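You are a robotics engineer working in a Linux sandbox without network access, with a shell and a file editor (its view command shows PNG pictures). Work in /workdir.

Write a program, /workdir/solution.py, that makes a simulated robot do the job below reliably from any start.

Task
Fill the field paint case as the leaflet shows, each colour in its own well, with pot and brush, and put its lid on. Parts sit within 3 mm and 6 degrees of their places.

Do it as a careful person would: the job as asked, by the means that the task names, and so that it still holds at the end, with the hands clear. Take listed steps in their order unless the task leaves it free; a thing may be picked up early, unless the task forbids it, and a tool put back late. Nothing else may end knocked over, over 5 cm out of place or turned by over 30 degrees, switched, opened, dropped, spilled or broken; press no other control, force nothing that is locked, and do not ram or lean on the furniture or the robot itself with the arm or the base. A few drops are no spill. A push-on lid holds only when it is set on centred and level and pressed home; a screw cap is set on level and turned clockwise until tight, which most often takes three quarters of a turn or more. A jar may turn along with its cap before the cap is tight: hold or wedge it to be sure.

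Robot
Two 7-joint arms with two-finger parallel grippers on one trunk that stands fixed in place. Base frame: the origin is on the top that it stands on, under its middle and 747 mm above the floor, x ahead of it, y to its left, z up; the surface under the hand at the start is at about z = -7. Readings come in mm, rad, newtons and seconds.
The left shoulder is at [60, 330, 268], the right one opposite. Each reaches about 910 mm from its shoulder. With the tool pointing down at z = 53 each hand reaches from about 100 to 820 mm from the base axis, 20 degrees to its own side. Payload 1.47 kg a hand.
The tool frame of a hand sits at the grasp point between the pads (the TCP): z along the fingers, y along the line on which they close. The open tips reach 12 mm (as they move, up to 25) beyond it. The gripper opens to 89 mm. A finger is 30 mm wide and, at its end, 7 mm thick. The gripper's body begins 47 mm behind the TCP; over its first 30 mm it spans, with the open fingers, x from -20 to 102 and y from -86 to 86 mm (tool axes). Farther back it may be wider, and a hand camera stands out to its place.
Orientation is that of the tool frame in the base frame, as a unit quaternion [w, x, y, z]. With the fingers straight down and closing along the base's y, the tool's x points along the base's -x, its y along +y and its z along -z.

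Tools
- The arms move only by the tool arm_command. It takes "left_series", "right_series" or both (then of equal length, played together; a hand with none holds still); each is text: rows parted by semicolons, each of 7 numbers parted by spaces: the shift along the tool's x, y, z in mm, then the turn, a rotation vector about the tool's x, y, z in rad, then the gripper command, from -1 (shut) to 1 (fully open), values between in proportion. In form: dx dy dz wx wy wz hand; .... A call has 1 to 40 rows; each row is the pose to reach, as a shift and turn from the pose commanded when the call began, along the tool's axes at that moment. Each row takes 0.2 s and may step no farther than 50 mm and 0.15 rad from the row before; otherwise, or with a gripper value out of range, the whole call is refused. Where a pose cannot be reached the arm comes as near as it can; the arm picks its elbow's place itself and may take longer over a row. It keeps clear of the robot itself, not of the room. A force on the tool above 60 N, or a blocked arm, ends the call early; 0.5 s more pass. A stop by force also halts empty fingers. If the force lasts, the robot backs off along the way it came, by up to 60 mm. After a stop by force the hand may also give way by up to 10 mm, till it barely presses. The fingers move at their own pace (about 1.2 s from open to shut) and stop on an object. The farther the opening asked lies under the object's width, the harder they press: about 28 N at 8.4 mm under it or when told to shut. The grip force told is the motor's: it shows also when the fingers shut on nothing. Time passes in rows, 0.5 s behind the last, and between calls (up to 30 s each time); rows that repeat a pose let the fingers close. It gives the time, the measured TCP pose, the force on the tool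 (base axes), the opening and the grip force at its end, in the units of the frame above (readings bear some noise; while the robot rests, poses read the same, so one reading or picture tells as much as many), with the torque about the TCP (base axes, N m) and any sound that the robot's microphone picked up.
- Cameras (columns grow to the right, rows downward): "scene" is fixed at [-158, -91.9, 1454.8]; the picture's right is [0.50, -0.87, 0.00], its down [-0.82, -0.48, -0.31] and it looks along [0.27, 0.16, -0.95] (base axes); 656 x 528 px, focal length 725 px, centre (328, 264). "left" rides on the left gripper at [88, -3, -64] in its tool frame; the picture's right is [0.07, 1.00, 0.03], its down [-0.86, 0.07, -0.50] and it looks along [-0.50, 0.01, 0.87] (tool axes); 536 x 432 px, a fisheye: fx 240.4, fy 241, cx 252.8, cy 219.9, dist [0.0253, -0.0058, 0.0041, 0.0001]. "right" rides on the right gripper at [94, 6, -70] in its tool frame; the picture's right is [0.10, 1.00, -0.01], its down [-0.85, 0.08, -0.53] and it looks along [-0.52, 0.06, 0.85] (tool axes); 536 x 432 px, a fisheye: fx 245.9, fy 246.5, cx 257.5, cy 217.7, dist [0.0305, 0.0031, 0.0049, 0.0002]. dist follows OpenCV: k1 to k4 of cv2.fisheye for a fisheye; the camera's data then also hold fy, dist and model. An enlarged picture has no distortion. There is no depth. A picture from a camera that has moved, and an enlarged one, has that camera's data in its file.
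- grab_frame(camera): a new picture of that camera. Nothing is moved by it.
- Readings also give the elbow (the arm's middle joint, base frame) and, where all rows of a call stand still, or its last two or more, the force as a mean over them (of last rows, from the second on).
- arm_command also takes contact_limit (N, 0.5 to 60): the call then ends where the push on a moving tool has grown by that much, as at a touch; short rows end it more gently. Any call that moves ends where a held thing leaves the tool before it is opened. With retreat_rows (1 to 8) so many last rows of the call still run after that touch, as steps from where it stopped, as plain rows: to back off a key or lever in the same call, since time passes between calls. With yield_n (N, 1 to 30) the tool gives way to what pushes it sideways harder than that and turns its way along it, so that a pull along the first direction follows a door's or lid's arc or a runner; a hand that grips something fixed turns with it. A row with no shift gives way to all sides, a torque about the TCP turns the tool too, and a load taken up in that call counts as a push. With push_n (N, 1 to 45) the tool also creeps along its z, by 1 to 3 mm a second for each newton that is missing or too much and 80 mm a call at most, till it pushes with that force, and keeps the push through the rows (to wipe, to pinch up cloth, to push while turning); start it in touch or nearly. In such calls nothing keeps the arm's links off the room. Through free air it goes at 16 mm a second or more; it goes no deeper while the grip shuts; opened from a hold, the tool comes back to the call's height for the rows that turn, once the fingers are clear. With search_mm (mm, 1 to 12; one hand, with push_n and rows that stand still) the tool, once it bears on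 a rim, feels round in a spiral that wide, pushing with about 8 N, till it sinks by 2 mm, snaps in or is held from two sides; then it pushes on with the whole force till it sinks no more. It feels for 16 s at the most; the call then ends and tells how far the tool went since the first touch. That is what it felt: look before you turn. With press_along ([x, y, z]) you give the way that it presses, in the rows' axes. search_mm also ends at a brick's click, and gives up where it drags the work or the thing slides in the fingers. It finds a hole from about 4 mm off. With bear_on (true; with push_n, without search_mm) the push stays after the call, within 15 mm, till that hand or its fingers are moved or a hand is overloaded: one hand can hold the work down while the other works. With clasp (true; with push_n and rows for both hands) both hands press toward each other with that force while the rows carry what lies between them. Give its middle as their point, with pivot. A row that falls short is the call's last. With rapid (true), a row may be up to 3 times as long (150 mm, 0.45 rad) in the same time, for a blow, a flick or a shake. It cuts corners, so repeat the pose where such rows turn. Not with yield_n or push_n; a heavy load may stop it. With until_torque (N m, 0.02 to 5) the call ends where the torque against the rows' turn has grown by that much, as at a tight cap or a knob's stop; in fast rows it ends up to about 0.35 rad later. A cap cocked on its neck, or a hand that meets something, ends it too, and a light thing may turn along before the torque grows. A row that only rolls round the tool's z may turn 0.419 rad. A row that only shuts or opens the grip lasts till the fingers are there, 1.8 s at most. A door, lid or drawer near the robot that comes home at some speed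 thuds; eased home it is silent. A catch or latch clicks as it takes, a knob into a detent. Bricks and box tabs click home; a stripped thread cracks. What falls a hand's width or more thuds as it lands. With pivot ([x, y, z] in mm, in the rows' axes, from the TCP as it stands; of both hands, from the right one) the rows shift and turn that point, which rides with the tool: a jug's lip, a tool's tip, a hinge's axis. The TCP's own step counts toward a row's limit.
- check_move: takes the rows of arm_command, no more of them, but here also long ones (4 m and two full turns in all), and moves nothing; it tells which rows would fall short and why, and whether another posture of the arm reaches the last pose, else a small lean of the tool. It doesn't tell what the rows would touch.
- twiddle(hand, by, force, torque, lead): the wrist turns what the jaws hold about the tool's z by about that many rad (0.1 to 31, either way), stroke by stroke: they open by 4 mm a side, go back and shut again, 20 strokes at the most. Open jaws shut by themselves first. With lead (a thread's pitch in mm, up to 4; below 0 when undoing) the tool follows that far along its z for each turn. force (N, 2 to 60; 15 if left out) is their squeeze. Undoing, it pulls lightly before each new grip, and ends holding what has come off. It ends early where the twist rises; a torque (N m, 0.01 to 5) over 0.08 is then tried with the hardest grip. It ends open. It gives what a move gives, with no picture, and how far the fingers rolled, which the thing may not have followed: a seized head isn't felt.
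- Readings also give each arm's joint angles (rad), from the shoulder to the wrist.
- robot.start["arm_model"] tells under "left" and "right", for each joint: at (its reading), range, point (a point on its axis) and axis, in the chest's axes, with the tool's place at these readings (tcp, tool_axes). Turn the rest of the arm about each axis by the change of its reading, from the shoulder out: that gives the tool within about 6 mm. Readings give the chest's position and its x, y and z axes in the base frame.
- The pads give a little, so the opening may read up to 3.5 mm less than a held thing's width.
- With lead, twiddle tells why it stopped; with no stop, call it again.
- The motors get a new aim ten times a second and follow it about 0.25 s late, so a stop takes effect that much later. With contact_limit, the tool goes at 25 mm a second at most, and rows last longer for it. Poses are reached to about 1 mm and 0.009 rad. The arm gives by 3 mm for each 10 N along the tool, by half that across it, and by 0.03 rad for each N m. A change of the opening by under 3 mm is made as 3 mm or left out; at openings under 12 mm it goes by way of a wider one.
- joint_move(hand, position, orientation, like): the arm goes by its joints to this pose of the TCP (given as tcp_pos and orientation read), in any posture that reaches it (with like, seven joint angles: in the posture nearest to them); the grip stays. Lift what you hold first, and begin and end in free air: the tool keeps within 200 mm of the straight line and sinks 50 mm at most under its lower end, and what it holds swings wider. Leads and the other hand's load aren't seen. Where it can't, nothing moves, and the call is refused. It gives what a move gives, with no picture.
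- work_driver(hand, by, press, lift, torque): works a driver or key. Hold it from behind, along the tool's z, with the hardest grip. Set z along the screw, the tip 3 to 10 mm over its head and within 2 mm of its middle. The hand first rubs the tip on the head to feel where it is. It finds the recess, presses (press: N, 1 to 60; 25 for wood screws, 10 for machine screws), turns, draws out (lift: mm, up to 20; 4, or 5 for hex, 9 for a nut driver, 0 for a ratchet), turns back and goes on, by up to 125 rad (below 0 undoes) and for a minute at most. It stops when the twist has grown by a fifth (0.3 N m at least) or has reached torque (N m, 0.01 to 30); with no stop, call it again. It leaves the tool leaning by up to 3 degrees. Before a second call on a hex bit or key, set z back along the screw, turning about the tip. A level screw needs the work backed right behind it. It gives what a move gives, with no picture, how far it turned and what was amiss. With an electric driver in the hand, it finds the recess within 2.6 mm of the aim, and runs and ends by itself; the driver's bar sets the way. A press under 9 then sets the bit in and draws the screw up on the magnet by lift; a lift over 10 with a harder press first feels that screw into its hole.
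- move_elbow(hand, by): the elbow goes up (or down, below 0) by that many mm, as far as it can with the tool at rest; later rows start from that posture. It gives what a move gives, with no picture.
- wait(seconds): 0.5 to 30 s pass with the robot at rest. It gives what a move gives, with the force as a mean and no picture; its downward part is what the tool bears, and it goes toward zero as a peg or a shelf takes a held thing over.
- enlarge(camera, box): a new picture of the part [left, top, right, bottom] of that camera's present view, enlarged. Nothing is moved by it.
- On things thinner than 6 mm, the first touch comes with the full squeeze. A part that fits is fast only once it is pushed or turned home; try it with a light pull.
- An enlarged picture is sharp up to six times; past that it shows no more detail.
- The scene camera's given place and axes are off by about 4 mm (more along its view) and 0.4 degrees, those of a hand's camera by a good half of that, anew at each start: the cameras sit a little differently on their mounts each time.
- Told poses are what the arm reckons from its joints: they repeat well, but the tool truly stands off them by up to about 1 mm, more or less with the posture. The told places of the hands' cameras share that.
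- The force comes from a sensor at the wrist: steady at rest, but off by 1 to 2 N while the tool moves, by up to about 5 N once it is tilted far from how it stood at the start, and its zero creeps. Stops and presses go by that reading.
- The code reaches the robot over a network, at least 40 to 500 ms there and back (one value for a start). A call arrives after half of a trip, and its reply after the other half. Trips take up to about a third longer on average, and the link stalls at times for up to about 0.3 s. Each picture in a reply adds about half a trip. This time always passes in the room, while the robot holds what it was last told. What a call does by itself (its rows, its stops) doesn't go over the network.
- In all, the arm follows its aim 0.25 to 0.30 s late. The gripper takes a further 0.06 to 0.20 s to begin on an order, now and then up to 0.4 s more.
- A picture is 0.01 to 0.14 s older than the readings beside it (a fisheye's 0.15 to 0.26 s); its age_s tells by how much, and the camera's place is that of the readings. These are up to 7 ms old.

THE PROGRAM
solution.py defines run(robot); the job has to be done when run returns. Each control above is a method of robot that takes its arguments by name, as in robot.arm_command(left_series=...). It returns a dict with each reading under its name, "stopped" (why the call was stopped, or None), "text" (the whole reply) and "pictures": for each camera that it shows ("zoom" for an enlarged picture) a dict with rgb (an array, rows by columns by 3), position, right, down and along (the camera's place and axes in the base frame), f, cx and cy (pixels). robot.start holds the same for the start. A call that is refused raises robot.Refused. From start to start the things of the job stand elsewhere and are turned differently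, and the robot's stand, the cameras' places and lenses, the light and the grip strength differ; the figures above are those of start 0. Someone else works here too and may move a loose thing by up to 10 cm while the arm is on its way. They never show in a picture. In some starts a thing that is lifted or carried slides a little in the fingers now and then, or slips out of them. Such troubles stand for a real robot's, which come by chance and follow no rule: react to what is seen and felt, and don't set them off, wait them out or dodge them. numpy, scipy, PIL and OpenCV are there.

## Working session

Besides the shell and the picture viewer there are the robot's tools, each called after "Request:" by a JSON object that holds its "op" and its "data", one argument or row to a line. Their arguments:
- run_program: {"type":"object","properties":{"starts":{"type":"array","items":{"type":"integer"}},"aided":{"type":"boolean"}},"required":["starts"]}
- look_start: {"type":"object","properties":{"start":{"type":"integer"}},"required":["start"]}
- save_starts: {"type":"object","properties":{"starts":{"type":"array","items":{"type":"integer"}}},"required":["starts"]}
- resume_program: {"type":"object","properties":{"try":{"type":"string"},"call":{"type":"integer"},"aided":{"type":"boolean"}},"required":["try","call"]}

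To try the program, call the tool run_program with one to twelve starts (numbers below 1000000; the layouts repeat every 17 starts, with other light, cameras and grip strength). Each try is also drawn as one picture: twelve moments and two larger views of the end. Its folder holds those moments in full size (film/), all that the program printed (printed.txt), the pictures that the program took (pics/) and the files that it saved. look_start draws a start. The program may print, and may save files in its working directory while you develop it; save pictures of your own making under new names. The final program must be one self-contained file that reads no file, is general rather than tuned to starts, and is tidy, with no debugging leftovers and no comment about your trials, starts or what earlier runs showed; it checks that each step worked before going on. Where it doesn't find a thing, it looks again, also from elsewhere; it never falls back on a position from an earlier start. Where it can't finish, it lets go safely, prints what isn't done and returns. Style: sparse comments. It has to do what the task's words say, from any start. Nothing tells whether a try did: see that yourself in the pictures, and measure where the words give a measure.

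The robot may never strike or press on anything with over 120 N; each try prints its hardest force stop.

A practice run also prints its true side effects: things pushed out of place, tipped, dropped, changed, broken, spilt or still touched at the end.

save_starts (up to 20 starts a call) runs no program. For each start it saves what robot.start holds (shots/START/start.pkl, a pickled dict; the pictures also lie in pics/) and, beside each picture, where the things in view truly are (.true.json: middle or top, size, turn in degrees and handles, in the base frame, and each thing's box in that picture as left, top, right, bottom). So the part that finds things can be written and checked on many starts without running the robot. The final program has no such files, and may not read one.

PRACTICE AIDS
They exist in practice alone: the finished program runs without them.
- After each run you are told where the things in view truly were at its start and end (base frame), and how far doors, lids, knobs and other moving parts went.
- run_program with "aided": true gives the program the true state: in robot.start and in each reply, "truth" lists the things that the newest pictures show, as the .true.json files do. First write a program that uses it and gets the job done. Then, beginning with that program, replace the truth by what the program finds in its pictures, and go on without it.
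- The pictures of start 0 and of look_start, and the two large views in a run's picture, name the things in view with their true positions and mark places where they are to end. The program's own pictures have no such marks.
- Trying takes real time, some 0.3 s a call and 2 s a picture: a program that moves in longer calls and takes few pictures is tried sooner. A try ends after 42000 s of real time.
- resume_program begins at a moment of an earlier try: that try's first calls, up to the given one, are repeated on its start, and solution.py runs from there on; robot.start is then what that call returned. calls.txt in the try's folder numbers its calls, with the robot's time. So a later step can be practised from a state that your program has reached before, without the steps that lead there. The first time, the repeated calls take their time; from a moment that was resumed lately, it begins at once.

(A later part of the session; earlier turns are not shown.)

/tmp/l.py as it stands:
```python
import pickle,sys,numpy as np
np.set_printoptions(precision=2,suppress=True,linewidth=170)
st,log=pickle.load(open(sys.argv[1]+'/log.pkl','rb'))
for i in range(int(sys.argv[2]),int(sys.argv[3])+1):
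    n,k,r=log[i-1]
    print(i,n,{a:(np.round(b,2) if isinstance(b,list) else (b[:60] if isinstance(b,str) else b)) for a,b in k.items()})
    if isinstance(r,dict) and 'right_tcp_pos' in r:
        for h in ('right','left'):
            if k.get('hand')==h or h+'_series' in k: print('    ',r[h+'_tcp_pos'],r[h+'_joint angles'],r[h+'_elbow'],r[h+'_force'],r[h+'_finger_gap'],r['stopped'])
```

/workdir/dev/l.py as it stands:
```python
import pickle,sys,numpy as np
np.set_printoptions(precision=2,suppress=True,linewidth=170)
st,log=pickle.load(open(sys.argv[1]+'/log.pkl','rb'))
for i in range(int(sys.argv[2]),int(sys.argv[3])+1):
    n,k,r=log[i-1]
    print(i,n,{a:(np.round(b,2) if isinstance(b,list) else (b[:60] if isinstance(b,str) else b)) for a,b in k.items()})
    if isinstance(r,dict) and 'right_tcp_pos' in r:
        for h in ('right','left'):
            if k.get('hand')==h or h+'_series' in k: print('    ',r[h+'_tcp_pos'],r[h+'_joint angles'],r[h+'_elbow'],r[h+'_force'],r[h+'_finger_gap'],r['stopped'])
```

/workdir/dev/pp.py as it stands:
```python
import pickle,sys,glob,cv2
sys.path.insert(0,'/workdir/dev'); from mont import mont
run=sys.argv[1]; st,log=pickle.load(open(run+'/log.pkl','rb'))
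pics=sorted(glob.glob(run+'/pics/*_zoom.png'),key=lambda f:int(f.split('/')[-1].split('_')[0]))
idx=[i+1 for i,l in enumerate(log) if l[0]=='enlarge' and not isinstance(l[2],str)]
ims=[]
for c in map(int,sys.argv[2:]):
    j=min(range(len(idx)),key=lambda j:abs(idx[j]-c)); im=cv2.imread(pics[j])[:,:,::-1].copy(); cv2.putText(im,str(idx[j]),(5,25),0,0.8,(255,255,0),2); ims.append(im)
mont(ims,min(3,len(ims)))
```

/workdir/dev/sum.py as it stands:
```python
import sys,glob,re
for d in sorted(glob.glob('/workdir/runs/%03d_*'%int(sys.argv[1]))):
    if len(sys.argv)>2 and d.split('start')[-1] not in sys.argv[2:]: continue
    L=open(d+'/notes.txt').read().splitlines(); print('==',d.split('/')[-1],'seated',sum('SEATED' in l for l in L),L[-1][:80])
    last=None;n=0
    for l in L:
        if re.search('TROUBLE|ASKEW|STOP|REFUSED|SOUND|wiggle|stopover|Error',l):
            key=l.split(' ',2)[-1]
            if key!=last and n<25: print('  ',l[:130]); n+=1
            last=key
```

Request:
{"op": "run_program", "data": {
  "starts": [7,8,9,14,15,16],
  "aided": true
}}

```text
start 7: the program ran to its end; ended at 803 s after 869 calls; force stops 0; side effects: none; picture: runs/024_start7/film.png
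truly, at the start (base frame, mm): large yellow paint pan middle [250.0, -118.0, 14.0], turned -150.0 degrees; large orange paint pan middle [351.0, 185.0, 14.0], turned -164.0 degrees; large red paint pan middle [186.0, 141.0, 3.0], turned 89.0 degrees; large pink paint pan middle [34.0, -211.0, 3.0], turned 149.0 degrees; large purple paint pan middle [168.0, -264.0, 14.0], turned -35.0 degrees; large blue paint pan middle [333.0, 239.0, 14.0], turned 141.0 degrees; large teal paint pan middle [315.0, 348.0, 14.0], turned 84.0 degrees; large green paint pan middle [34.0, -105.0, 3.0], turned -78.0 degrees; large beige paint pan middle [89.0, -92.0, 3.0], turned -151.0 degrees; large brown paint pan middle [224.0, -277.0, 14.0], turned -140.0 degrees; large grey paint pan middle [425.0, 338.0, 14.0], turned -114.0 degrees; large black paint pan middle [278.0, 248.0, 14.0], turned -95.0 degrees; steel water pot middle [492.0, 179.0, 18.0], turned 5.0 degrees; red travel brush middle [438.0, 106.0, 19.0], turned -101.0 degrees; paint case lid middle [360.0, -276.0, 22.0], turned -109.0 degrees; field paint case middle [290.0, 30.0, 21.0], turned -101.0 degrees
truly, at the end (base frame, mm): large yellow paint pan middle [349.0, 117.0, 18.0], turned -101.0 degrees; large orange paint pan middle [344.0, 91.0, 18.0], turned 79.0 degrees; large red paint pan middle [339.0, 65.0, 18.0], turned 79.0 degrees; large pink paint pan middle [-4.0, -144.0, 3.0], turned 149.0 degrees; large purple paint pan middle [168.0, -264.0, 14.0], turned -35.0 degrees; large blue paint pan middle [333.0, 239.0, 14.0], turned 141.0 degrees; large teal paint pan middle [315.0, 348.0, 14.0], turned 84.0 degrees; large brown paint pan middle [225.0, -277.0, 14.0], turned -140.0 degrees; large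 grey paint pan middle [425.0, 338.0, 14.0], turned -114.0 degrees; large black paint pan middle [278.0, 248.0, 14.0], turned -95.0 degrees; steel water pot middle [492.0, 179.0, 18.0], turned 5.0 degrees; red travel brush middle [438.0, 106.0, 19.0], turned -101.0 degrees; paint case lid middle [360.0, -276.0, 22.0], turned -109.0 degrees; field paint case middle [291.0, 30.0, 21.0], turned -101.0 degrees; paint work board middle [348.0, -15.0, 8.0], turned -101.0 degrees
Stopping: the work place cannot be made out
Not done. Not in place: pan 4, pan 5, pan 6, pan 7, pan 8, pan 9, pan 10, pan 11, pan 12, brush, pot, lid
real 847 s, cpu 39 s, 278 MB

start 8: the program ran to its end; ended at 1017 s after 799 calls; force stops 0; side effects: none; picture: runs/024_start8/film.png
truly, at the start (base frame, mm): large yellow paint pan middle [169.0, 200.0, 1.0], turned 5.0 degrees; large orange paint pan middle [207.0, 142.0, 1.0], turned -131.0 degrees; large red paint pan middle [448.0, 385.0, 11.0], turned 105.0 degrees; large pink paint pan middle [309.0, 310.0, 11.0], turned 75.0 degrees; large purple paint pan middle [179.0, 13.0, 1.0], turned 177.0 degrees; large blue paint pan middle [394.0, 353.0, 11.0], turned -106.0 degrees; large teal paint pan middle [210.0, -182.0, 11.0], turned -95.0 degrees; large green paint pan middle [85.0, -21.0, 1.0], turned -162.0 degrees; large beige paint pan middle [135.0, -31.0, 1.0], turned -154.0 degrees; large brown paint pan middle [212.0, -280.0, 11.0], turned -110.0 degrees; large grey paint pan middle [302.0, 258.0, 11.0], turned 1.0 degrees; large black paint pan middle [207.0, 316.0, 1.0], turned 122.0 degrees; steel water pot middle [496.0, 349.0, 15.0], turned 107.0 degrees; red travel brush middle [471.0,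 148.0, 16.0], turned 77.0 degrees; paint case lid middle [377.0, -257.0, 20.0], turned 78.0 degrees; paint work board middle [374.0, 28.0, 5.0], turned -103.0 degrees
truly, at the end (base frame, mm): large yellow paint pan middle [381.0, 161.0, 16.0], turned -104.0 degrees; large orange paint pan middle [375.0, 135.0, 16.0], turned -104.0 degrees; large red paint pan middle [368.0, 109.0, 16.0], turned 76.0 degrees; large pink paint pan middle [362.0, 83.0, 16.0], turned -104.0 degrees; large purple paint pan middle [355.0, 57.0, 16.0], turned -103.0 degrees; large blue paint pan middle [349.0, 31.0, 16.0], turned 77.0 degrees; large teal paint pan middle [332.0, 173.0, 16.0], turned -103.0 degrees; large green paint pan middle [326.0, 147.0, 16.0], turned -104.0 degrees; large beige paint pan middle [319.0, 121.0, 16.0], turned -104.0 degrees; large brown paint pan middle [313.0, 95.0, 16.0], turned 77.0 degrees; large grey paint pan middle [306.0, 69.0, 16.0], turned -104.0 degrees; large black paint pan middle [300.0, 43.0, 16.0], turned -104.0 degrees; steel water pot middle [312.0, -11.0, 20.0], turned 32.0 degrees; red travel brush middle [276.0, 116.0, 16.0], turned -104.0 degrees; paint case lid middle [318.0, 75.0, 41.0], turned 76.0 degrees; folded teal t-shirt middle [297.0, 776.0, 26.0], turned -102.0 degrees
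Done: the case is filled and its lid is on.
real 1304 s, cpu 33 s, 273 MB

start 9: the program ran to its end; ended at 1066 s after 993 calls; force stops 0; side effects: none; picture: runs/024_start9/film.png
truly, at the start (base frame, mm): large yellow paint pan middle [295.0, 202.0, 8.0], turned 98.0 degrees; large orange paint pan middle [62.0, -177.0, -2.0], turned 11.0 degrees; large red paint pan middle [64.0, 110.0, -2.0], turned 108.0 degrees; large pink paint pan middle [199.0, -242.0, 8.0], turned -58.0 degrees; large purple paint pan middle [236.0, 178.0, 8.0], turned 178.0 degrees; large blue paint pan middle [244.0, 387.0, -2.0], turned -71.0 degrees; large teal paint pan middle [228.0, -296.0, 8.0], turned 100.0 degrees; large green paint pan middle [123.0, -183.0, -2.0], turned -142.0 degrees; large beige paint pan middle [154.0, 50.0, -2.0], turned 159.0 degrees; large brown paint pan middle [247.0, -193.0, 8.0], turned -177.0 degrees; large grey paint pan middle [338.0, 236.0, 8.0], turned 30.0 degrees; large black paint pan middle [360.0, 294.0, 8.0], turned -19.0 degrees; steel water pot middle [464.0, 291.0, 12.0], turned 141.0 degrees; red travel brush middle [410.0, 112.0, 13.0], turned 88.0 degrees; paint case lid middle [392.0, -278.0, 17.0], turned 94.0 degrees; paint case leaflet middle [610.0, -33.0, 124.0], turned -92.0 degrees
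truly, at the end (base frame, mm): large yellow paint pan middle [328.0, 107.0, 13.0], turned 88.0 degrees; large orange paint pan middle [328.0, 81.0, 13.0], turned 88.0 degrees; large red paint pan middle [327.0, 55.0, 13.0], turned 89.0 degrees; large pink paint pan middle [326.0, 28.0, 13.0], turned -92.0 degrees; large purple paint pan middle [325.0, 2.0, 13.0], turned 88.0 degrees; large blue paint pan middle [324.0, -24.0, 13.0], turned 88.0 degrees; large teal paint pan middle [279.0, 109.0, 13.0], turned 88.0 degrees; large green paint pan middle [278.0, 83.0, 13.0], turned -92.0 degrees; large beige paint pan middle [277.0, 57.0, 13.0], turned 88.0 degrees; large brown paint pan middle [276.0, 30.0, 13.0], turned -92.0 degrees; large grey paint pan middle [275.0, 4.0, 13.0], turned -92.0 degrees; large black paint pan middle [274.0, -23.0, 13.0], turned -92.0 degrees; steel water pot middle [298.0, -73.0, 17.0], turned 72.0 degrees; red travel brush middle [237.0, 43.0, 13.0], turned -92.0 degrees; paint case lid middle [285.0, 11.0, 37.0], turned 88.0 degrees; teal t-shirt middle [392.0, 576.0, 22.0], its own corners (two of the hem, then the upper outer ends) [[316.0, 601.0, -7.0], [380.0, 548.0, -4.0], [376.0, 492.0, -7.0], [341.0, 668.0, -7.0]], the middle of its top edge [489.0, 548.0, 1.0], 18% lying open
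Done: the case is filled and its lid is on.
real 1431 s, cpu 48 s, 298 MB

start 14: the program ran to its end; ended at 1190 s after 877 calls; force stops 1, the hardest at 60 N; side effects: none; picture: runs/024_start14/film.png
truly, at the start (base frame, mm): large yellow paint pan middle [130.0, 566.0, 3.0], turned 106.0 degrees; large orange paint pan middle [106.0, 87.0, 3.0], turned -110.0 degrees; large red paint pan middle [292.0, 179.0, 13.0], turned -144.0 degrees; large pink paint pan middle [365.0, 661.0, 13.0], turned 175.0 degrees; large purple paint pan middle [273.0, 676.0, 13.0], turned -148.0 degrees; large blue paint pan middle [194.0, 523.0, 3.0], turned 76.0 degrees; large teal paint pan middle [258.0, 133.0, 13.0], turned -42.0 degrees; large green paint pan middle [258.0, 612.0, 13.0], turned 161.0 degrees; large beige paint pan middle [156.0, 206.0, 3.0], turned -1.0 degrees; large brown paint pan middle [299.0, 18.0, 13.0], turned 103.0 degrees; large grey paint pan middle [231.0, 77.0, 13.0], turned 177.0 degrees; large black paint pan middle [277.0, 517.0, 13.0], turned 92.0 degrees; steel water pot middle [483.0, 527.0, 17.0], turned 129.0 degrees; red travel brush middle [440.0, 449.0, 18.0], turned 89.0 degrees; paint case lid middle [425.0, 61.0, 22.0], turned 99.0 degrees; paint case leaflet middle [642.0, 307.0, 130.0], turned -91.0 degrees
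truly, at the end (base frame, mm): large yellow paint pan middle [349.0, 443.0, 18.0], turned 89.0 degrees; large orange paint pan middle [348.0, 417.0, 18.0], turned -91.0 degrees; large red paint pan middle [348.0, 391.0, 18.0], turned -91.0 degrees; large pink paint pan middle [347.0, 364.0, 18.0], turned -91.0 degrees; large purple paint pan middle [347.0, 338.0, 18.0], turned -91.0 degrees; large blue paint pan middle [346.0, 311.0, 18.0], turned -91.0 degrees; large teal paint pan middle [299.0, 445.0, 18.0], turned 89.0 degrees; large green paint pan middle [299.0, 419.0, 18.0], turned -91.0 degrees; large beige paint pan middle [298.0, 392.0, 18.0], turned -90.0 degrees; large brown paint pan middle [298.0, 366.0, 18.0], turned -91.0 degrees; large grey paint pan middle [297.0, 339.0, 18.0], turned -91.0 degrees; large black paint pan middle [297.0, 312.0, 18.0], turned -91.0 degrees; steel water pot middle [320.0, 263.0, 22.0], turned 99.0 degrees; red travel brush middle [257.0, 380.0, 18.0], turned -91.0 degrees; paint case lid middle [306.0, 348.0, 43.0], turned 89.0 degrees; field paint case middle [306.0, 347.0, 21.0], turned -91.0 degrees
Done: the case is filled and its lid is on.
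real 1500 s, cpu 52 s, 285 MB

start 15: the program ran to its end; ended at 1288 s after 976 calls; force stops 0; side effects: none; picture: runs/024_start15/film.png
truly, at the start (base frame, mm): large yellow paint pan middle [287.0, 334.0, 13.0], turned -17.0 degrees; large orange paint pan middle [238.0, -257.0, 13.0], turned 31.0 degrees; large red paint pan middle [327.0, 306.0, 13.0], turned 49.0 degrees; large pink paint pan middle [119.0, -210.0, 2.0], turned -6.0 degrees; large purple paint pan middle [304.0, -327.0, 13.0], turned -42.0 degrees; large blue paint pan middle [59.0, 83.0, 2.0], turned 153.0 degrees; large teal paint pan middle [284.0, 253.0, 13.0], turned -44.0 degrees; large green paint pan middle [169.0, -304.0, 2.0], turned -112.0 degrees; large beige paint pan middle [184.0, 314.0, 13.0], turned 22.0 degrees; large brown paint pan middle [244.0, -353.0, 13.0], turned 142.0 degrees; large grey paint pan middle [226.0, -214.0, 13.0], turned -52.0 degrees; large black paint pan middle [234.0, 366.0, 8.0], turned -169.0 degrees; steel water pot middle [358.0, 240.0, 17.0], turned 61.0 degrees; red travel brush middle [401.0, 110.0, 18.0], turned 94.0 degrees; paint case lid middle [440.0, -300.0, 22.0], turned 93.0 degrees; paint work board middle [343.0, -39.0, 7.0], turned -86.0 degrees
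truly, at the end (base frame, mm): large yellow paint pan middle [306.0, 97.0, 18.0], turned -85.0 degrees; large orange paint pan middle [308.0, 70.0, 18.0], turned -85.0 degrees; large red paint pan middle [310.0, 42.0, 18.0], turned -85.0 degrees; large pink paint pan middle [313.0, 15.0, 18.0], turned 95.0 degrees; large purple paint pan middle [315.0, -13.0, 18.0], turned 95.0 degrees; large blue paint pan middle [316.0, -40.0, 18.0], turned 94.0 degrees; large teal paint pan middle [254.0, 94.0, 18.0], turned -86.0 degrees; large green paint pan middle [255.0, 66.0, 18.0], turned -85.0 degrees; large beige paint pan middle [258.0, 39.0, 18.0], turned 95.0 degrees; large brown paint pan middle [260.0, 10.0, 18.0], turned 94.0 degrees; large grey paint pan middle [262.0, -17.0, 18.0], turned -85.0 degrees; large black paint pan middle [265.0, -45.0, 18.0], turned 95.0 degrees; steel water pot middle [295.0, -94.0, 22.0], turned 35.0 degrees; red travel brush middle [216.0, 22.0, 18.0], turned -85.0 degrees; paint case lid middle [271.0, -8.0, 44.0], turned 95.0 degrees; teal t-shirt middle [326.0, 561.0, 26.0], its own corners (two of the hem, then the upper outer ends) [[247.0, 576.0, -2.0], [317.0, 532.0, 1.0], [320.0, 475.0, -3.0], [264.0, 646.0, -3.0]], the middle of its top edge [425.0, 544.0, 5.0], 18% lying open
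Done: the case is filled and its lid is on.
real 1559 s, cpu 45 s, 286 MB

start 16: the program ran to its end; ended at 1300 s after 1125 calls; force stops 0; side effects: none; picture: runs/024_start16/film.png
truly, at the start (base frame, mm): large yellow paint pan middle [156.0, 170.0, 2.0], turned 13.0 degrees; large orange paint pan middle [172.0, -287.0, 13.0], turned -19.0 degrees; large red paint pan middle [73.0, 181.0, 2.0], turned -2.0 degrees; large pink paint pan middle [417.0, 352.0, 13.0], turned -79.0 degrees; large purple paint pan middle [70.0, -219.0, 2.0], turned -156.0 degrees; large blue paint pan middle [257.0, -156.0, 13.0], turned -88.0 degrees; large teal paint pan middle [441.0, 250.0, 13.0], turned 37.0 degrees; large green paint pan middle [400.0, 191.0, 13.0], turned 12.0 degrees; large beige paint pan middle [244.0, -245.0, 13.0], turned -159.0 degrees; large brown paint pan middle [310.0, 206.0, 13.0], turned -141.0 degrees; large grey paint pan middle [52.0, -82.0, 2.0], turned 80.0 degrees; large black paint pan middle [243.0, -326.0, 13.0], turned 65.0 degrees; steel water pot middle [504.0, 274.0, 17.0], turned 90.0 degrees; red travel brush middle [455.0, 113.0, 18.0], turned 80.0 degrees; paint case lid middle [397.0, -287.0, 22.0], turned 84.0 degrees; paint case leaflet middle [630.0, -63.0, 128.0], turned -100.0 degrees
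truly, at the end (base frame, mm): large yellow paint pan middle [359.0, 121.0, 17.0], turned 81.0 degrees; large orange paint pan middle [355.0, 94.0, 17.0], turned 81.0 degrees; large red paint pan middle [350.0, 67.0, 17.0], turned -99.0 degrees; large pink paint pan middle [346.0, 40.0, 17.0], turned -99.0 degrees; large purple paint pan middle [342.0, 12.0, 17.0], turned 81.0 degrees; large blue paint pan middle [337.0, -15.0, 17.0], turned -99.0 degrees; large teal paint pan middle [308.0, 129.0, 17.0], turned -99.0 degrees; large green paint pan middle [304.0, 102.0, 17.0], turned -99.0 degrees; large beige paint pan middle [299.0, 75.0, 17.0], turned -100.0 degrees; large brown paint pan middle [295.0, 48.0, 17.0], turned 81.0 degrees; large grey paint pan middle [291.0, 21.0, 17.0], turned 81.0 degrees; large black paint pan middle [286.0, -7.0, 17.0], turned 81.0 degrees; steel water pot middle [304.0, -62.0, 22.0], turned 18.0 degrees; red travel brush middle [255.0, 67.0, 17.0], turned -99.0 degrees; paint case lid middle [302.0, 27.0, 43.0], turned 81.0 degrees; folded teal t-shirt middle [243.0, 726.0, 27.0], turned -99.0 degrees
Done: the case is filled and its lid is on.
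real 1621 s, cpu 53 s, 276 MB
```

```bash
cd /workdir && cp solution.py /workdir/dev/sol_024.py && python3 dev/sum.py 24 | cut -c1-150
```

```text
== 024_start14 seated 15 #875 t1186 SEATED lid [-0.2 -0.9  0.5 -0.   0.   0. ]
   #38 t50 TROUBLE the left hand met something
   #375 t483 stopover [323.38 562.82  35.84] 180.00 0.33
   #500 t661 stopover [265.84 165.08  37.06] 172.00 0.73
   #673 t915 stopover [375.8  539.22  34.55] 180.00 0.00
   #790 t1074 STOP stopped in row 15 (left hand): the force on the tool passed its limit at 60 N (the readings are from after the sto
   #790 t1074 TROUBLE stopped in row 15 (left hand): the force on the tool passed its limit at 60 N (the readings are from after the 
   #804 t1087 TROUBLE the case is not where it was
   #832 t1122 stopover [389.35  63.95  43.74] 180.00 0.08
== 024_start15 seated 15 #973 t1283 SEATED lid [-0.3 -0.8  0.7 -0.  -0.   0.1]
   #224 t272 STOP stopped in row 11 (left hand): the held thing left the tool; the commanded pose is now the measured one
   #224 t272 TROUBLE stopped in row 11 (left hand): the held thing left the tool; the commanded pose is now the measured one
   #256 t319 stopover [322.4  298.26  30.77] 130.00 30.08
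   #323 t393 TROUBLE the left hand cannot get at the pan 4
   #376 t452 STOP stopped in row 19 (left hand): the held thing left the tool; the commanded pose is now the measured one
   #376 t452 TROUBLE stopped in row 19 (left hand): the held thing left the tool; the commanded pose is now the measured one
   #472 t576 stopover [201.09 177.1   34.53] 180.00 0.43
   #571 t714 stopover [ 263.87 -271.98   38.63] 160.00 0.51
   #780 t1027 stopover [440.37  -2.87  33.54] 180.00 0.00
   #813 t1078 TROUBLE the brush is not where it was
   #929 t1224 STOP stopped in row 4 (right hand): the held thing left the tool; the commanded pose is now the measured one
   #929 t1224 TROUBLE stopped in row 4 (right hand): the held thing left the tool; the commanded pose is now the measured one
== 024_start16 seated 16 #1122 t1294 SEATED lid [ 0.1 -0.1  0.8 -0.   0.   0.1]
   #218 t222 stopover [ 199.54 -287.     34.44] 170.00 0.07
   #250 t264 stopover [424.23 -99.65  37.6 ] 162.00 1.00
   #318 t342 stopover [286.09 273.09  36.47] 170.00 0.35
   #418 t460 STOP stopped in row 5 (right hand): the held thing left the tool; the commanded pose is now the measured one
   #418 t460 TROUBLE stopped in row 5 (right hand): the held thing left the tool; the commanded pose is now the measured one
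   #452 t500 stopover [420.99 -99.43  33.15] 180.00 0.35
   #565 t633 TROUBLE the pan 8 is not where it was
   #684 t776 stopover [ 216.18 -148.95   35.63] 170.00 0.60
   #753 t873 wiggle 2.69 [-0.5 -1.   5. ] [-1.8 -0.3  2.7  0.2  0.1 -0.1]
   #753 t873 TROUBLE the pan 12 did not go in
   #817 t948 TROUBLE the brush is not where it was
   #848 t982 ASKEW brush [ 3.1 -0.9 -0.   0.   0.  -0.2]
   #851 t986 TROUBLE the right hand met something
   #880 t1019 TROUBLE the left hand met something
   #909 t1054 TROUBLE the right hand met something
   #970 t1132 TROUBLE the left hand met something
   #1045 t1211 inspect pan 1 ASKEW [0. 0. 0. 0. 0. 0.]
== 024_start7 seated 3 #866 t799 TROUBLE the left hand fell short
   #263 t261 TROUBLE the pan 4 is not where it was
   #266 t265 TROUBLE the left hand fell short
== 024_start8 seated 15 #796 t1011 SEATED lid [-0.7 -0.1  0.9 -0.   0.  -0. ]
   #304 t365 wiggle -0.17 [-0.2  0.4  0. ] [-0.   0.1 -0.2  0.2  0.  -0. ]
   #395 t485 stopover [249.44 -86.81  32.91] 170.00 0.37
   #549 t696 TROUBLE the right hand fell short
   #562 t713 stopover [336.02 298.31  34.04] 170.00 1.06
   #647 t825 ASKEW brush [ 2.6 -0.4 -0.  -0.  -0.  -0.9]
   #672 t858 ASKEW brush [ 4.9 -1.  -0.   0.   0.  -0.3]
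   #675 t862 TROUBLE the right hand met something
== 024_start9 seated 15 #990 t1061 SEATED lid [-0.2  0.6  0.8 -0.  -0.   0.1]
   #220 t212 TROUBLE the left hand fell short
   #417 t370 stopover [410.44 -97.97  30.24] 172.00 1.15
   #489 t464 wiggle 1.83 [-0.9  1.   6.2] [ 0.4  1.8  1.8  0.4 -0.  -0.1]
   #489 t464 TROUBLE the pan 5 did not go in
   #602 t617 stopover [ 229.04 -266.39   31.57] 170.00 0.69
   #898 t951 stopover [ 228.98 -236.79   32.42] 160.00 0.31
```

```bash
cd /workdir; echo ==7; sed -n '/^#25[5-9]/,/^#280/p' runs/024_start7/notes.txt | cut -c1-220 | head -14; python3 dev/l.py runs/024_start7 258 272 | cut -c1-200; echo ==14; sed -n '/^#3[0-9] /,/^#4[0-9] /p' runs/024_start14/notes.txt | cut -c1-200 | head; python3 dev/l.py runs/024_start14 32 39 | cut -c1-200;  sed -n '/^#77[0-9]/,/^#835/p' runs/024_start14/notes.txt | grep -v "pan " | cut -c1-200; python3 dev/l.py runs/024_start14 786 792 | cut -c1-200
```

```text
==7
#255 t242 grip pan 4 left 18.52 31.70 8.00 [  3.7   0.  -24.8   0.   20.    0. ]
#263 t261 exam pan 4 [  34.42 -211.24    3.3 ] 0.00 0.00 [0. 0. 0. 0. 0. 0.]
#263 t261 TROUBLE the pan 4 is not where it was
#266 t265 TROUBLE the left hand fell short
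#269 t268 TROUBLE the left hand fell short
#272 t272 TROUBLE the left hand fell short
#275 t275 TROUBLE the left hand fell short
#278 t278 TROUBLE the left hand fell short
#281 t282 TROUBLE the left hand fell short
#284 t285 TROUBLE the left hand fell short
#287 t288 TROUBLE the left hand fell short
#290 t292 TROUBLE the left hand fell short
#293 t295 TROUBLE the left hand fell short
#296 t298 TROUBLE the left hand fell short
258 arm_command {'left_series': '0.05326 0.03308 -19.99990 0.00000 0.00000 0.00000 0.25446;0.'}
     [339.4, 64.9, 116.9] [0.84, -0.106, -0.08, 2.508, -0.01, 0.74, -0.995] [77.1, 317.0, 564.8] [-0.1, -0.4, 0.4] 55.6 None
259 joint_move {'hand': 'left', 'position': array([ 151.97, -106.67,  171.04]), 'orientation': array([ 0.05,  0.95, -0.26,  0.17]), 'like': array([ 1.46, -0.13,  0.  ,  2.43, -0.45,  0.67,  1.25])}
     [151.5, -107.1, 170.5] [1.307, -0.126, 0.147, 2.424, -0.417, 0.67, 1.22] [56.0, 314.1, 565.0] [-0.7, -0.3, 0.5] 55.6 None
260 joint_move {'hand': 'left', 'position': array([ 151.97, -106.67,  121.04]), 'orientation': array([ 0.05,  0.95, -0.26,  0.17]), 'like': array([ 1.44, -0.02,  0.  ,  2.47, -0.55,  0.53,  1.35])}
     [151.9, -107.0, 120.8] [1.274, -0.019, 0.161, 2.471, -0.553, 0.531, 1.353] [65.9, 282.7, 562.1] [-0.5, -0.7, 0.6] 55.6 None
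261 check_move {'left_series': '-72.60533 150.09288 37.42449 0.00000 0.00000 0.00000 0.25446'}
262 arm_command {'left_series': '-2.07444 4.28837 1.06927 0.00000 0.00000 0.00000 0.25446;-4.', 'contact_limit': 7}
     [27.0, -207.5, 61.0] [1.595, 0.41, 0.126, 2.065, -0.66, 0.634, 1.698] [49.3, 165.9, 516.0] [-0.5, -0.6, 0.6] 55.6 None
263 enlarge {'camera': 'left', 'box': array([234, 186, 321, 274])}
264 arm_command {'left_series': '0.00000 0.00000 0.00000 0.00000 0.00000 0.00000 0.25446;0.00'}
     [27.2, -207.4, 60.8] [1.595, 0.41, 0.124, 2.065, -0.661, 0.632, 1.7] [49.3, 165.9, 516.0] [-0.4, -0.6, 0.6] 55.6 None
265 arm_command {'left_series': '0.00000 0.00000 -8.33333 0.00000 0.00000 0.00000 0.25446;0.0'}
     [20.1, -202.1, 84.2] [1.593, 0.351, 0.148, 2.077, -0.625, 0.679, 1.676] [48.9, 181.1, 525.0] [-0.5, -0.8, 0.6] 55.6 None
266 arm_command {'left_series': '9.11394 0.00000 -25.04034 0.00000 0.00000 0.00000 0.25446;18'}
     [20.0, -201.8, 99.6] [1.587, 0.318, 0.161, 2.073, -0.599, 0.71, 1.648] [49.0, 189.0, 529.8] [-0.6, -0.4, 0.4] 55.6 None
267 arm_command {'left_series': '0.00000 0.00000 0.00000 0.00000 0.00000 0.00000 0.25446;0.00'}
     [20.0, -202.0, 99.8] [1.587, 0.318, 0.161, 2.073, -0.599, 0.71, 1.648] [49.0, 189.0, 529.8] [-0.5, -0.6, 0.5] 55.6 None
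268 arm_command {'left_series': '0.00000 0.00000 -8.33333 0.00000 0.00000 0.00000 0.25446;0.0'}
     [20.0, -202.0, 99.8] [1.587, 0.318, 0.161, 2.073, -0.599, 0.71, 1.648] [49.0, 189.0, 529.8] [-0.6, -0.4, 0.5] 55.6 None
269 arm_command {'left_series': '6.57492 0.04199 -17.84118 0.00000 0.00000 0.00000 0.25446;13'}
     [20.0, -202.0, 99.8] [1.587, 0.318, 0.161, 2.073, -0.599, 0.71, 1.648] [49.0, 189.0, 529.8] [-0.4, -0.7, 0.3] 55.6 None
270 arm_command {'left_series': '0.00000 0.00000 0.00000 0.00000 0.00000 0.00000 0.25446;0.00'}
     [20.0, -202.0, 99.8] [1.587, 0.318, 0.161, 2.073, -0.599, 0.71, 1.648] [49.0, 189.0, 529.8] [-0.5, -0.4, 0.4] 55.6 None
271 arm_command {'left_series': '0.00000 0.00000 -8.33333 0.00000 0.00000 0.00000 0.25446;0.0'}
     [20.0, -202.0, 99.8] [1.587, 0.318, 0.161, 2.073, -0.599, 0.71, 1.648] [49.0, 189.0, 529.8] [-0.6, -0.4, 0.5] 55.6 None
272 arm_command {'left_series': '6.57492 0.04199 -17.84118 0.00000 0.00000 0.00000 0.25446;13'}
     [20.0, -202.0, 99.8] [1.587, 0.318, 0.161, 2.073, -0.599, 0.71, 1.648] [49.0, 189.0, 529.8] [-0.5, -0.4, 0.4] 55.6 None
==14
#30 t37 calib left 5 0.65 245.01
#37 t47 case 0.67 [-0.1  0.1 -0.1  0.  -0.   0.1]
#38 t50 TROUBLE the left hand met something
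#46 t61 find case 0.63 [304.53 348.54  15.7 ] -91.30
32 check_move {'left_series': '-48.11273 70.64113 56.59977 0.00000 0.00000 -0.16503 -0.6846'}
33 joint_move {'hand': 'left', 'position': array([354.81, 263.35, 115.35]), 'orientation': array([0.  , 0.72, 0.7 , 0.  ]), 'like': array([ 0.22, -0.4 ,  0.  ,  2.78, -0.  ,  0.75,  1.77])}
     [354.6, 263.8, 114.9] [0.215, -0.394, 0.005, 2.784, 0.005, 0.756, 1.759] [-3.1, 343.1, 559.1] [0.8, 0.0, -0.2] 14.0 None
34 check_move {'left_series': '0.00000 0.00000 40.00000 0.00000 0.00000 0.00000 -0.68468'}
35 arm_command {'left_series': '0.00000 0.00000 5.00000 0.00000 0.00000 0.00000 -0.68468;0.0', 'contact_limit': 7}
     [355.3, 263.4, 75.7] [0.211, -0.269, 0.012, 2.822, 0.009, 0.592, 1.759] [33.1, 334.9, 564.1] [0.1, -0.1, 0.2] 14.0 None
36 arm_command {'left_series': '0.00000 0.00000 0.00000 0.00000 0.00000 0.00000 -0.68468'}
     [355.3, 263.4, 75.7] [0.211, -0.269, 0.012, 2.822, 0.009, 0.592, 1.759] [33.1, 334.9, 564.1] [0.3, -0.2, 0.0] 14.0 None
37 enlarge {'camera': 'left', 'box': array([ 76,  39, 463, 273])}
38 arm_command {'left_series': '0.03254 0.03918 4.51911 -0.00000 -0.00000 -0.00019 -0.68468;', 'contact_limit': 7}
     [356.4, 263.3, 51.1] [0.208, -0.176, 0.016, 2.838, 0.009, 0.478, 1.759] [59.9, 328.9, 565.9] [-0.5, -0.3, 1.4] 13.6 stopped in row 6 (left hand): the force on the tool changed by as much as was a
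39 arm_command {'left_series': '0.00000 0.00000 0.00000 0.00000 0.00000 0.00000 -0.68468;0.0'}
     [355.3, 263.0, 51.2] [0.208, -0.18, 0.016, 2.84, 0.01, 0.48, 1.759] [58.9, 328.9, 565.9] [-0.2, -0.2, 0.7] 14.0 None
#775 t1046 exam lid [425.38  61.    18.24] 0.93 0.11 [ 0.1  0.6 -0.8 -0.1 -0.  -0.1]
#779 t1052 gap 15.20 [-0.4 -0.9  0. ]
#785 t1059 held lid 0.72 [-0.1 -0.6  0.1 -0.1  0.1  0.1] 15.20
#786 t1059 case 0.80 [ 0.  -0.1 -0.4 -0.   0.  -0. ]
#789 t1070 insert lid 0.73 [-2.8 -2.2  7.7] [ 0.2 -0.5  0.7 -0.1  0.1  0.1]
#790 t1074 STOP stopped in row 15 (left hand): the force on the tool passed its limit at 60 N (the readings are from after the stop); the commanded pose is now the me
#790 t1074 TROUBLE stopped in row 15 (left hand): the force on the tool passed its limit at 60 N (the readings are from after the stop); the commanded pose is now the measured one
#798 t1081 find case 0.52 [437.08 362.46  15.71] -91.46
#803 t1087 held lid 0.68 [-0.1  0.8  3.4 -0.  -0.  -0.1] 15.20
#804 t1087 case 0.00 [0. 0. 0. 0. 0. 0.]
#804 t1087 case 0.41 [22.4  5.8  0.  -0.  -0.   0. ]
#804 t1087 TROUBLE the case is not where it was
#811 t1094 find case 0.29 [517.98 296.98  15.71] -99.83
#817 t1101 find case 0.12 [617.76 355.29  15.71] -94.87
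#822 t1109 find case 0.35 [608.4  211.82  15.71] -156.86
#827 t1114 find case 0.16 [592.27 204.05  15.71] -96.52
#829 t1117 held lid 0.62 [-0.3  0.1  0.1  0.  -0.1 -0.1] 15.20
#832 t1122 stopover [389.35  63.95  43.74] 180.00 0.08
#843 t1136 find case 0.77 [306.37 347.46  15.71] -91.29
#847 t1141 exam lid [389.    63.38  17.52] 0.84 0.76 [ 0.1  1.7 -0.5 -0.7 -0.   0.2]
#849 t1141 grip lid left 6.23 15.08 8.00 [  0.   0. -29.   0.   0. -90.]
#855 t1150 exam lid [389.12  63.43  18.24] 0.93 0.07 [ 0.3  0.5 -0.6 -0.  -0.1 -0. ]
#859 t1156 gap 15.20 [-0.4 -0.6 -0.4]
#865 t1163 held lid 0.69 [-0.3  0.  -0.3 -0.1  0.   0. ] 15.20
#866 t1163 case 0.80 [-0.1  0.2  0.1 -0.   0.   0. ]
#869 t1174 insert lid 0.68 [-1.  -0.8  2.5] [ 0.3 -0.   0.7 -0.1  0.   0. ]
#870 t1179 pressed -3.32 [-0.8 -1.4  4.8] 15.20
#875 t1186 exam lid [306.61 347.52  37.66] 0.91 0.07 [ 0.1  0.9  0.5 -0.  -0.  -0. ]
#875 t1186 SEATED lid [-0.2 -0.9  0.5 -0.   0.   0. ]
786 enlarge {'camera': 'left', 'box': array([109,  49, 466, 244])}
787 check_move {'left_series': '38.46566 1.21926 47.75834 -0.01621 -0.03012 0.00140 -1.00000'}
788 arm_command {'left_series': '2.95890 0.09379 3.67372 -0.00125 -0.00232 0.00011 -1.00000;5', 'contact_limit': 7}
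     [304.9, 345.9, 80.0] [0.251, -0.539, -0.401, 2.976, -0.288, 0.717, 0.103] [-41.0, 377.0, 543.8] [0.0, -1.0, -1.0] 15.2 None
789 arm_command {'left_series': '0.02365 -0.01275 0.78525 0.00000 0.00000 0.00000 -1.00000;0.'}
     [306.2, 347.7, 67.2] [0.234, -0.497, -0.394, 3.005, -0.318, 0.625, 0.12] [-29.9, 372.2, 549.1] [-2.8, -2.2, 7.7] 15.2 None
790 arm_command {'left_series': '0.00106 0.00220 0.98437 0.00000 0.00000 0.00000 -1.00000;0.0', 'contact_limit': 45.0}
     [307.5, 347.6, 63.3] [0.236, -0.473, -0.396, 3.005, -0.316, 0.602, 0.12] [-23.0, 371.1, 551.0] [-0.3, -1.0, 3.5] 15.2 stopped in row 15 (left hand): the force on the tool passed its limit at 60 N
791 arm_command {'left_series': '0.00000 0.00000 0.00000 0.00000 0.00000 0.00000 -1.00000;0.0'}
     [307.6, 347.7, 63.4] [0.236, -0.473, -0.396, 3.004, -0.314, 0.602, 0.119] [-23.0, 371.1, 551.0] [-0.6, -1.1, 4.2] 15.2 None
792 arm_command {'left_series': '0.00000 0.00000 -8.33333 0.00000 0.00000 0.00000 -1.00000;0.'}
     [306.8, 347.8, 87.7] [0.23, -0.579, -0.372, 2.979, -0.3, 0.735, 0.119] [-52.0, 376.0, 540.0] [0.4, -1.3, -1.2] 15.2 None
```

```bash
cd /workdir && sed -n '/^#80[0-9]/,/^#1020/p' runs/024_start16/notes.txt | cut -c1-170 | head -60; python3 dev/l.py runs/024_start16 849 852 | cut -c1-200; python3 dev/l.py runs/024_start16 877 881 | cut -c1-200
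```

```text
#802 t929 gap 11.60 [ 0.1 -1.2 -0.1]
#808 t938 held brush 0.53 [-0.8 -0.   0.   0.  -0.   0. ] 11.60
#809 t938 case 0.76 [-0.2  0.4  0.   0.  -0.  -0.1]
#812 t943 insert brush -0.37 [-0.1 -1.  -0.3] [ 0.4  0.7 -0.4  0.1 -0.2 -0.1]
#816 t948 case 0.77 [ 0. -0. -0.  0. -0. -0.]
#817 t948 exam brush [256.69  67.39  18.1 ] 0.49 0.10 [ 0.6 -0.4  0.  -0.  -0.  -3.6]
#817 t948 TROUBLE the brush is not where it was
#824 t954 exam brush [255.43  67.47  12.77] 0.88 0.00 [-0.   0.3 -0.  -0.  -0.  -0.3]
#828 t958 exam brush [255.69  67.47  12.77] 0.86 0.00 [-1.6 -2.3  0.  -0.   0.   0.2]
#832 t962 exam brush [255.69  67.47  12.77] 0.86 0.00 [ 3.  -2.1  0.  -0.  -0.  -0.1]
#836 t966 exam brush [255.69  67.47  12.77] 0.70 0.00 [-1.7  3.   0.  -0.   0.   0.4]
#836 t966 crossed 3 [255.72  65.99  18.57] 0.92 [ 3.1  2.6  5.8 -0.  -0.4 -0.3] [25, 25, -25]
#840 t972 grip brush right 11.27 11.76 5.00 [  8.3   0.  -23.4   0.    0.    0. ]
#847 t982 case 0.83 [-0.3 -0.1 -0.7 -0.  -0.   0.2]
#848 t982 exam brush [256.48  67.59  17.44] 0.80 0.00 [ 3.1 -0.9 -0.   0.   0.  -0.2]
#848 t982 ASKEW brush [ 3.1 -0.9 -0.   0.   0.  -0.2]
#851 t986 TROUBLE the right hand met something
#861 t1000 exam brush [255.13  64.71  17.44] 0.83 0.00 [-2.2  0.1 -0.   0.   0.   0.6]
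#865 t1004 exam brush [255.13  64.71  17.44] 0.79 0.00 [-0.9  0.2 -0.  -0.   0.  -0.1]
#869 t1009 exam brush [255.13  64.71  17.44] 0.78 0.00 [-2.4  0.9 -0.  -0.  -0.  -0.3]
#869 t1009 crossed 3 [256.11  66.41  18.42] 0.89 [ 0.3  0.6  1.  -0.  -0.7 -0.5] [25, 25, -25]
#871 t1009 grip brush left 11.47 11.76 5.00 [   8.3    0.   -23.4   -0.    -0.  -180. ]
#877 t1016 exam brush [256.11  66.41  18.42] 0.74 0.69 [ 0.1 -0.3 -0.  -0.  -0.  -0.9]
#880 t1019 TROUBLE the left hand met something
#887 t1027 exam brush [255.81  66.38  18.37] 0.86 0.69 [-0.2  0.1  0.   0.  -0.   1.5]
#891 t1031 exam brush [255.81  66.38  18.37] 0.79 0.69 [ 1.  -0.2 -0.   0.   0.   1. ]
#895 t1036 exam brush [255.81  66.38  18.37] 0.69 0.00 [-0.5  0.3 -0.8  0.   0.7  1.4]
#895 t1036 crossed 3 [255.7   66.16  18.65] 0.93 [ 0.4 -0.2  0.3  0.   0.7 -1.1] [25, 25, -25]
#899 t1041 grip brush right 11.13 11.76 5.00 [ -2.9   0.  -20.4   0.    0.    0. ]
#906 t1051 exam brush [256.61  64.94  20.99] 0.79 0.01 [-0.6 -1.2 -0.  -0.  -0.   0.4]
#909 t1054 TROUBLE the right hand met something
#919 t1070 exam brush [255.53  65.72  20.99] 0.77 0.00 [-0.3  1.4 -0.  -0.  -0.   0.3]
#923 t1074 exam brush [255.53  65.72  20.99] 0.79 0.01 [ 0.   1.4 -0.   0.  -0.  -0.1]
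#927 t1079 exam brush [255.53  65.72  20.99] 0.59 0.00 [-0.3 -1.2 -0.  -0.  -0.   0.8]
#927 t1079 crossed 3 [255.64  66.42  18.49] 0.91 [-0.7 -1.4 -2.5  0.  -0.5  0.1] [25, 24, -24]
#931 t1084 grip brush right 15.38 11.76 5.00 [ 20.8   0.  -23.4   0.    0.    0. ]
#938 t1096 exam brush [255.64  66.42  18.49] 0.80 0.45 [ 2.1 -0.1 -0.  -0.  -0.  -0.1]
#941 t1099 TROUBLE the right hand met something
#951 t1113 exam brush [255.22  64.4   18.49] 0.85 0.45 [-2.3  0.4  0.   0.  -0.   0.7]
#955 t1117 exam brush [255.22  64.4   18.49] 0.79 0.45 [-1.2  0.1  0.   0.   0.   0.1]
#959 t1122 exam brush [255.22  64.4   18.49] 0.74 0.45 [-2.   0.1  0.  -0.  -0.  -0.2]
#959 t1122 crossed 3 [255.88  66.2   18.67] 0.89 [ 0.4 -0.   0.2 -0.  -0.  -0.9] [25, 25, -25]
#961 t1122 grip brush left 15.42 11.76 5.00 [  -4.2    0.   -23.4   -0.    -0.  -180. ]
#967 t1129 exam brush [255.88  66.2   18.67] 0.51 0.46 [-0.   0.1 -0.  -0.  -0.  -3.4]
#970 t1132 TROUBLE the left hand met something
#977 t1140 exam brush [255.93  66.19  18.67] 0.83 0.46 [ 0.2 -0.2 -0.   0.  -0.   4.4]
#981 t1144 exam brush [255.93  66.19  18.67] 0.79 0.46 [ 0.8 -0.  -0.   0.   0.   3.7]
#985 t1148 exam brush [255.93  66.19  18.67] 0.67 0.46 [-0.  -0.5 -0.   0.  -0.   3.9]
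#985 t1148 crossed 3 [255.84  66.07  18.59] 0.90 [-0.   0.1 -0.1 -0.  -0.4 -0.5] [25, 25, -25]
#987 t1148 grip brush left 15.52 11.76 5.00 [  20.8    0.   -23.4   -0.    -0.  -180. ]
#993 t1155 exam brush [255.84  66.07  18.59] 0.76 0.89 [-0.1  0.   0.  -0.  -0.  -1. ]
#997 t1160 gap 11.60 [-0.5 -0.4  0. ]
#1000 t1162 held brush 0.73 [ 0.2  0.1 -0.1  0.  -0.   0. ] 11.60
#1001 t1162 case 0.78 [ 0.3 -0.1  0.7  0.  -0.  -0.2]
#1004 t1168 insert brush -0.01 [-0.3 -0.6  0.5] [ 1.2 -0.1 -0.   0.3 -0.2 -0.3]
#1008 t1172 case 0.76 [ 0.1  0.  -0.   0.  -0.   0.1]
#1009 t1172 exam brush [256.37  67.28  18.12] 0.72 0.26 [ 1.  -0.1  0.  -0.  -0.  -0.9]
#1009 t1172 SEATED brush [ 1.  -0.1 -0.  -0.  -0.  -0.9]
#1011 t1172 grip pot left 5.11 39.33 8.00 [   0.    0.  -20.   -0.   -0. -180.]
#1018 t1181 exam pot [504.64 274.71  17.29] 0.85 0.07 [-0.3 -0.5  0.9 -0.1 -0.  -2.1]
849 check_move {'right_series': '-1.62901 -0.37638 16.08869 0.00001 0.00639 0.00160 0.12613;-'}
850 arm_command {'right_series': '-1.64179 -0.37638 14.08873 0.00001 0.00639 0.00160 -0.50999;'}
     [256.6, 73.0, 63.1] [1.061, 0.204, 0.056, 2.32, -0.023, 0.616, -0.276] [112.0, -231.9, 544.0] [-0.7, -1.1, 0.8] 21.2 None
851 arm_command {'right_series': '-0.00000 0.00000 4.40000 0.00000 0.00000 0.00000 -0.50999;0.', 'contact_limit': 7}
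     [257.2, 73.9, 50.9] [1.052, 0.236, 0.063, 2.323, -0.019, 0.579, -0.283] [115.9, -224.9, 541.0] [-0.5, -0.9, 1.2] 21.2 stopped in row 5 (right hand): the force on the tool changed by as much as wa
852 arm_command {'right_series': '0.00000 0.00000 0.00000 0.00000 0.00000 0.00000 -0.50999;0.0'}
     [256.3, 73.7, 51.0] [1.054, 0.234, 0.063, 2.327, -0.021, 0.578, -0.278] [115.9, -224.9, 541.0] [-0.4, -1.1, 2.1] 21.2 None
877 enlarge {'camera': 'left', 'box': array([203,  94, 290, 309])}
878 check_move {'left_series': '0.07210 0.14446 15.04963 -0.00020 0.00001 0.01656 0.12613;0.'}
879 arm_command {'left_series': '0.07209 0.14406 13.04963 -0.00020 0.00001 0.01656 -0.50999;0'}
     [257.4, 75.5, 63.8] [0.894, -0.168, 0.016, 2.777, 0.026, 0.524, -0.855] [61.0, 327.0, 566.1] [0.2, -1.3, -0.2] 22.0 None
880 arm_command {'left_series': '-0.00000 0.00000 4.40000 0.00000 0.00000 0.00000 -0.50999;0.', 'contact_limit': 7}
     [258.2, 74.9, 51.6] [0.892, -0.119, 0.016, 2.777, 0.03, 0.475, -0.859] [70.0, 316.1, 564.9] [0.4, -1.1, 0.4] 22.0 stopped in row 5 (left hand): the force on the tool changed by as much as was ask
881 arm_command {'left_series': '0.00000 0.00000 0.00000 0.00000 0.00000 0.00000 -0.50999;0.0'}
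     [258.2, 75.0, 51.6] [0.892, -0.119, 0.017, 2.777, 0.03, 0.475, -0.859] [70.0, 316.1, 564.9] [0.2, -1.0, 0.0] 22.0 None
```

```bash
cd /workdir && python3 dev/pp.py runs/024_start14 30 37 46
```

```text
(no output)
```

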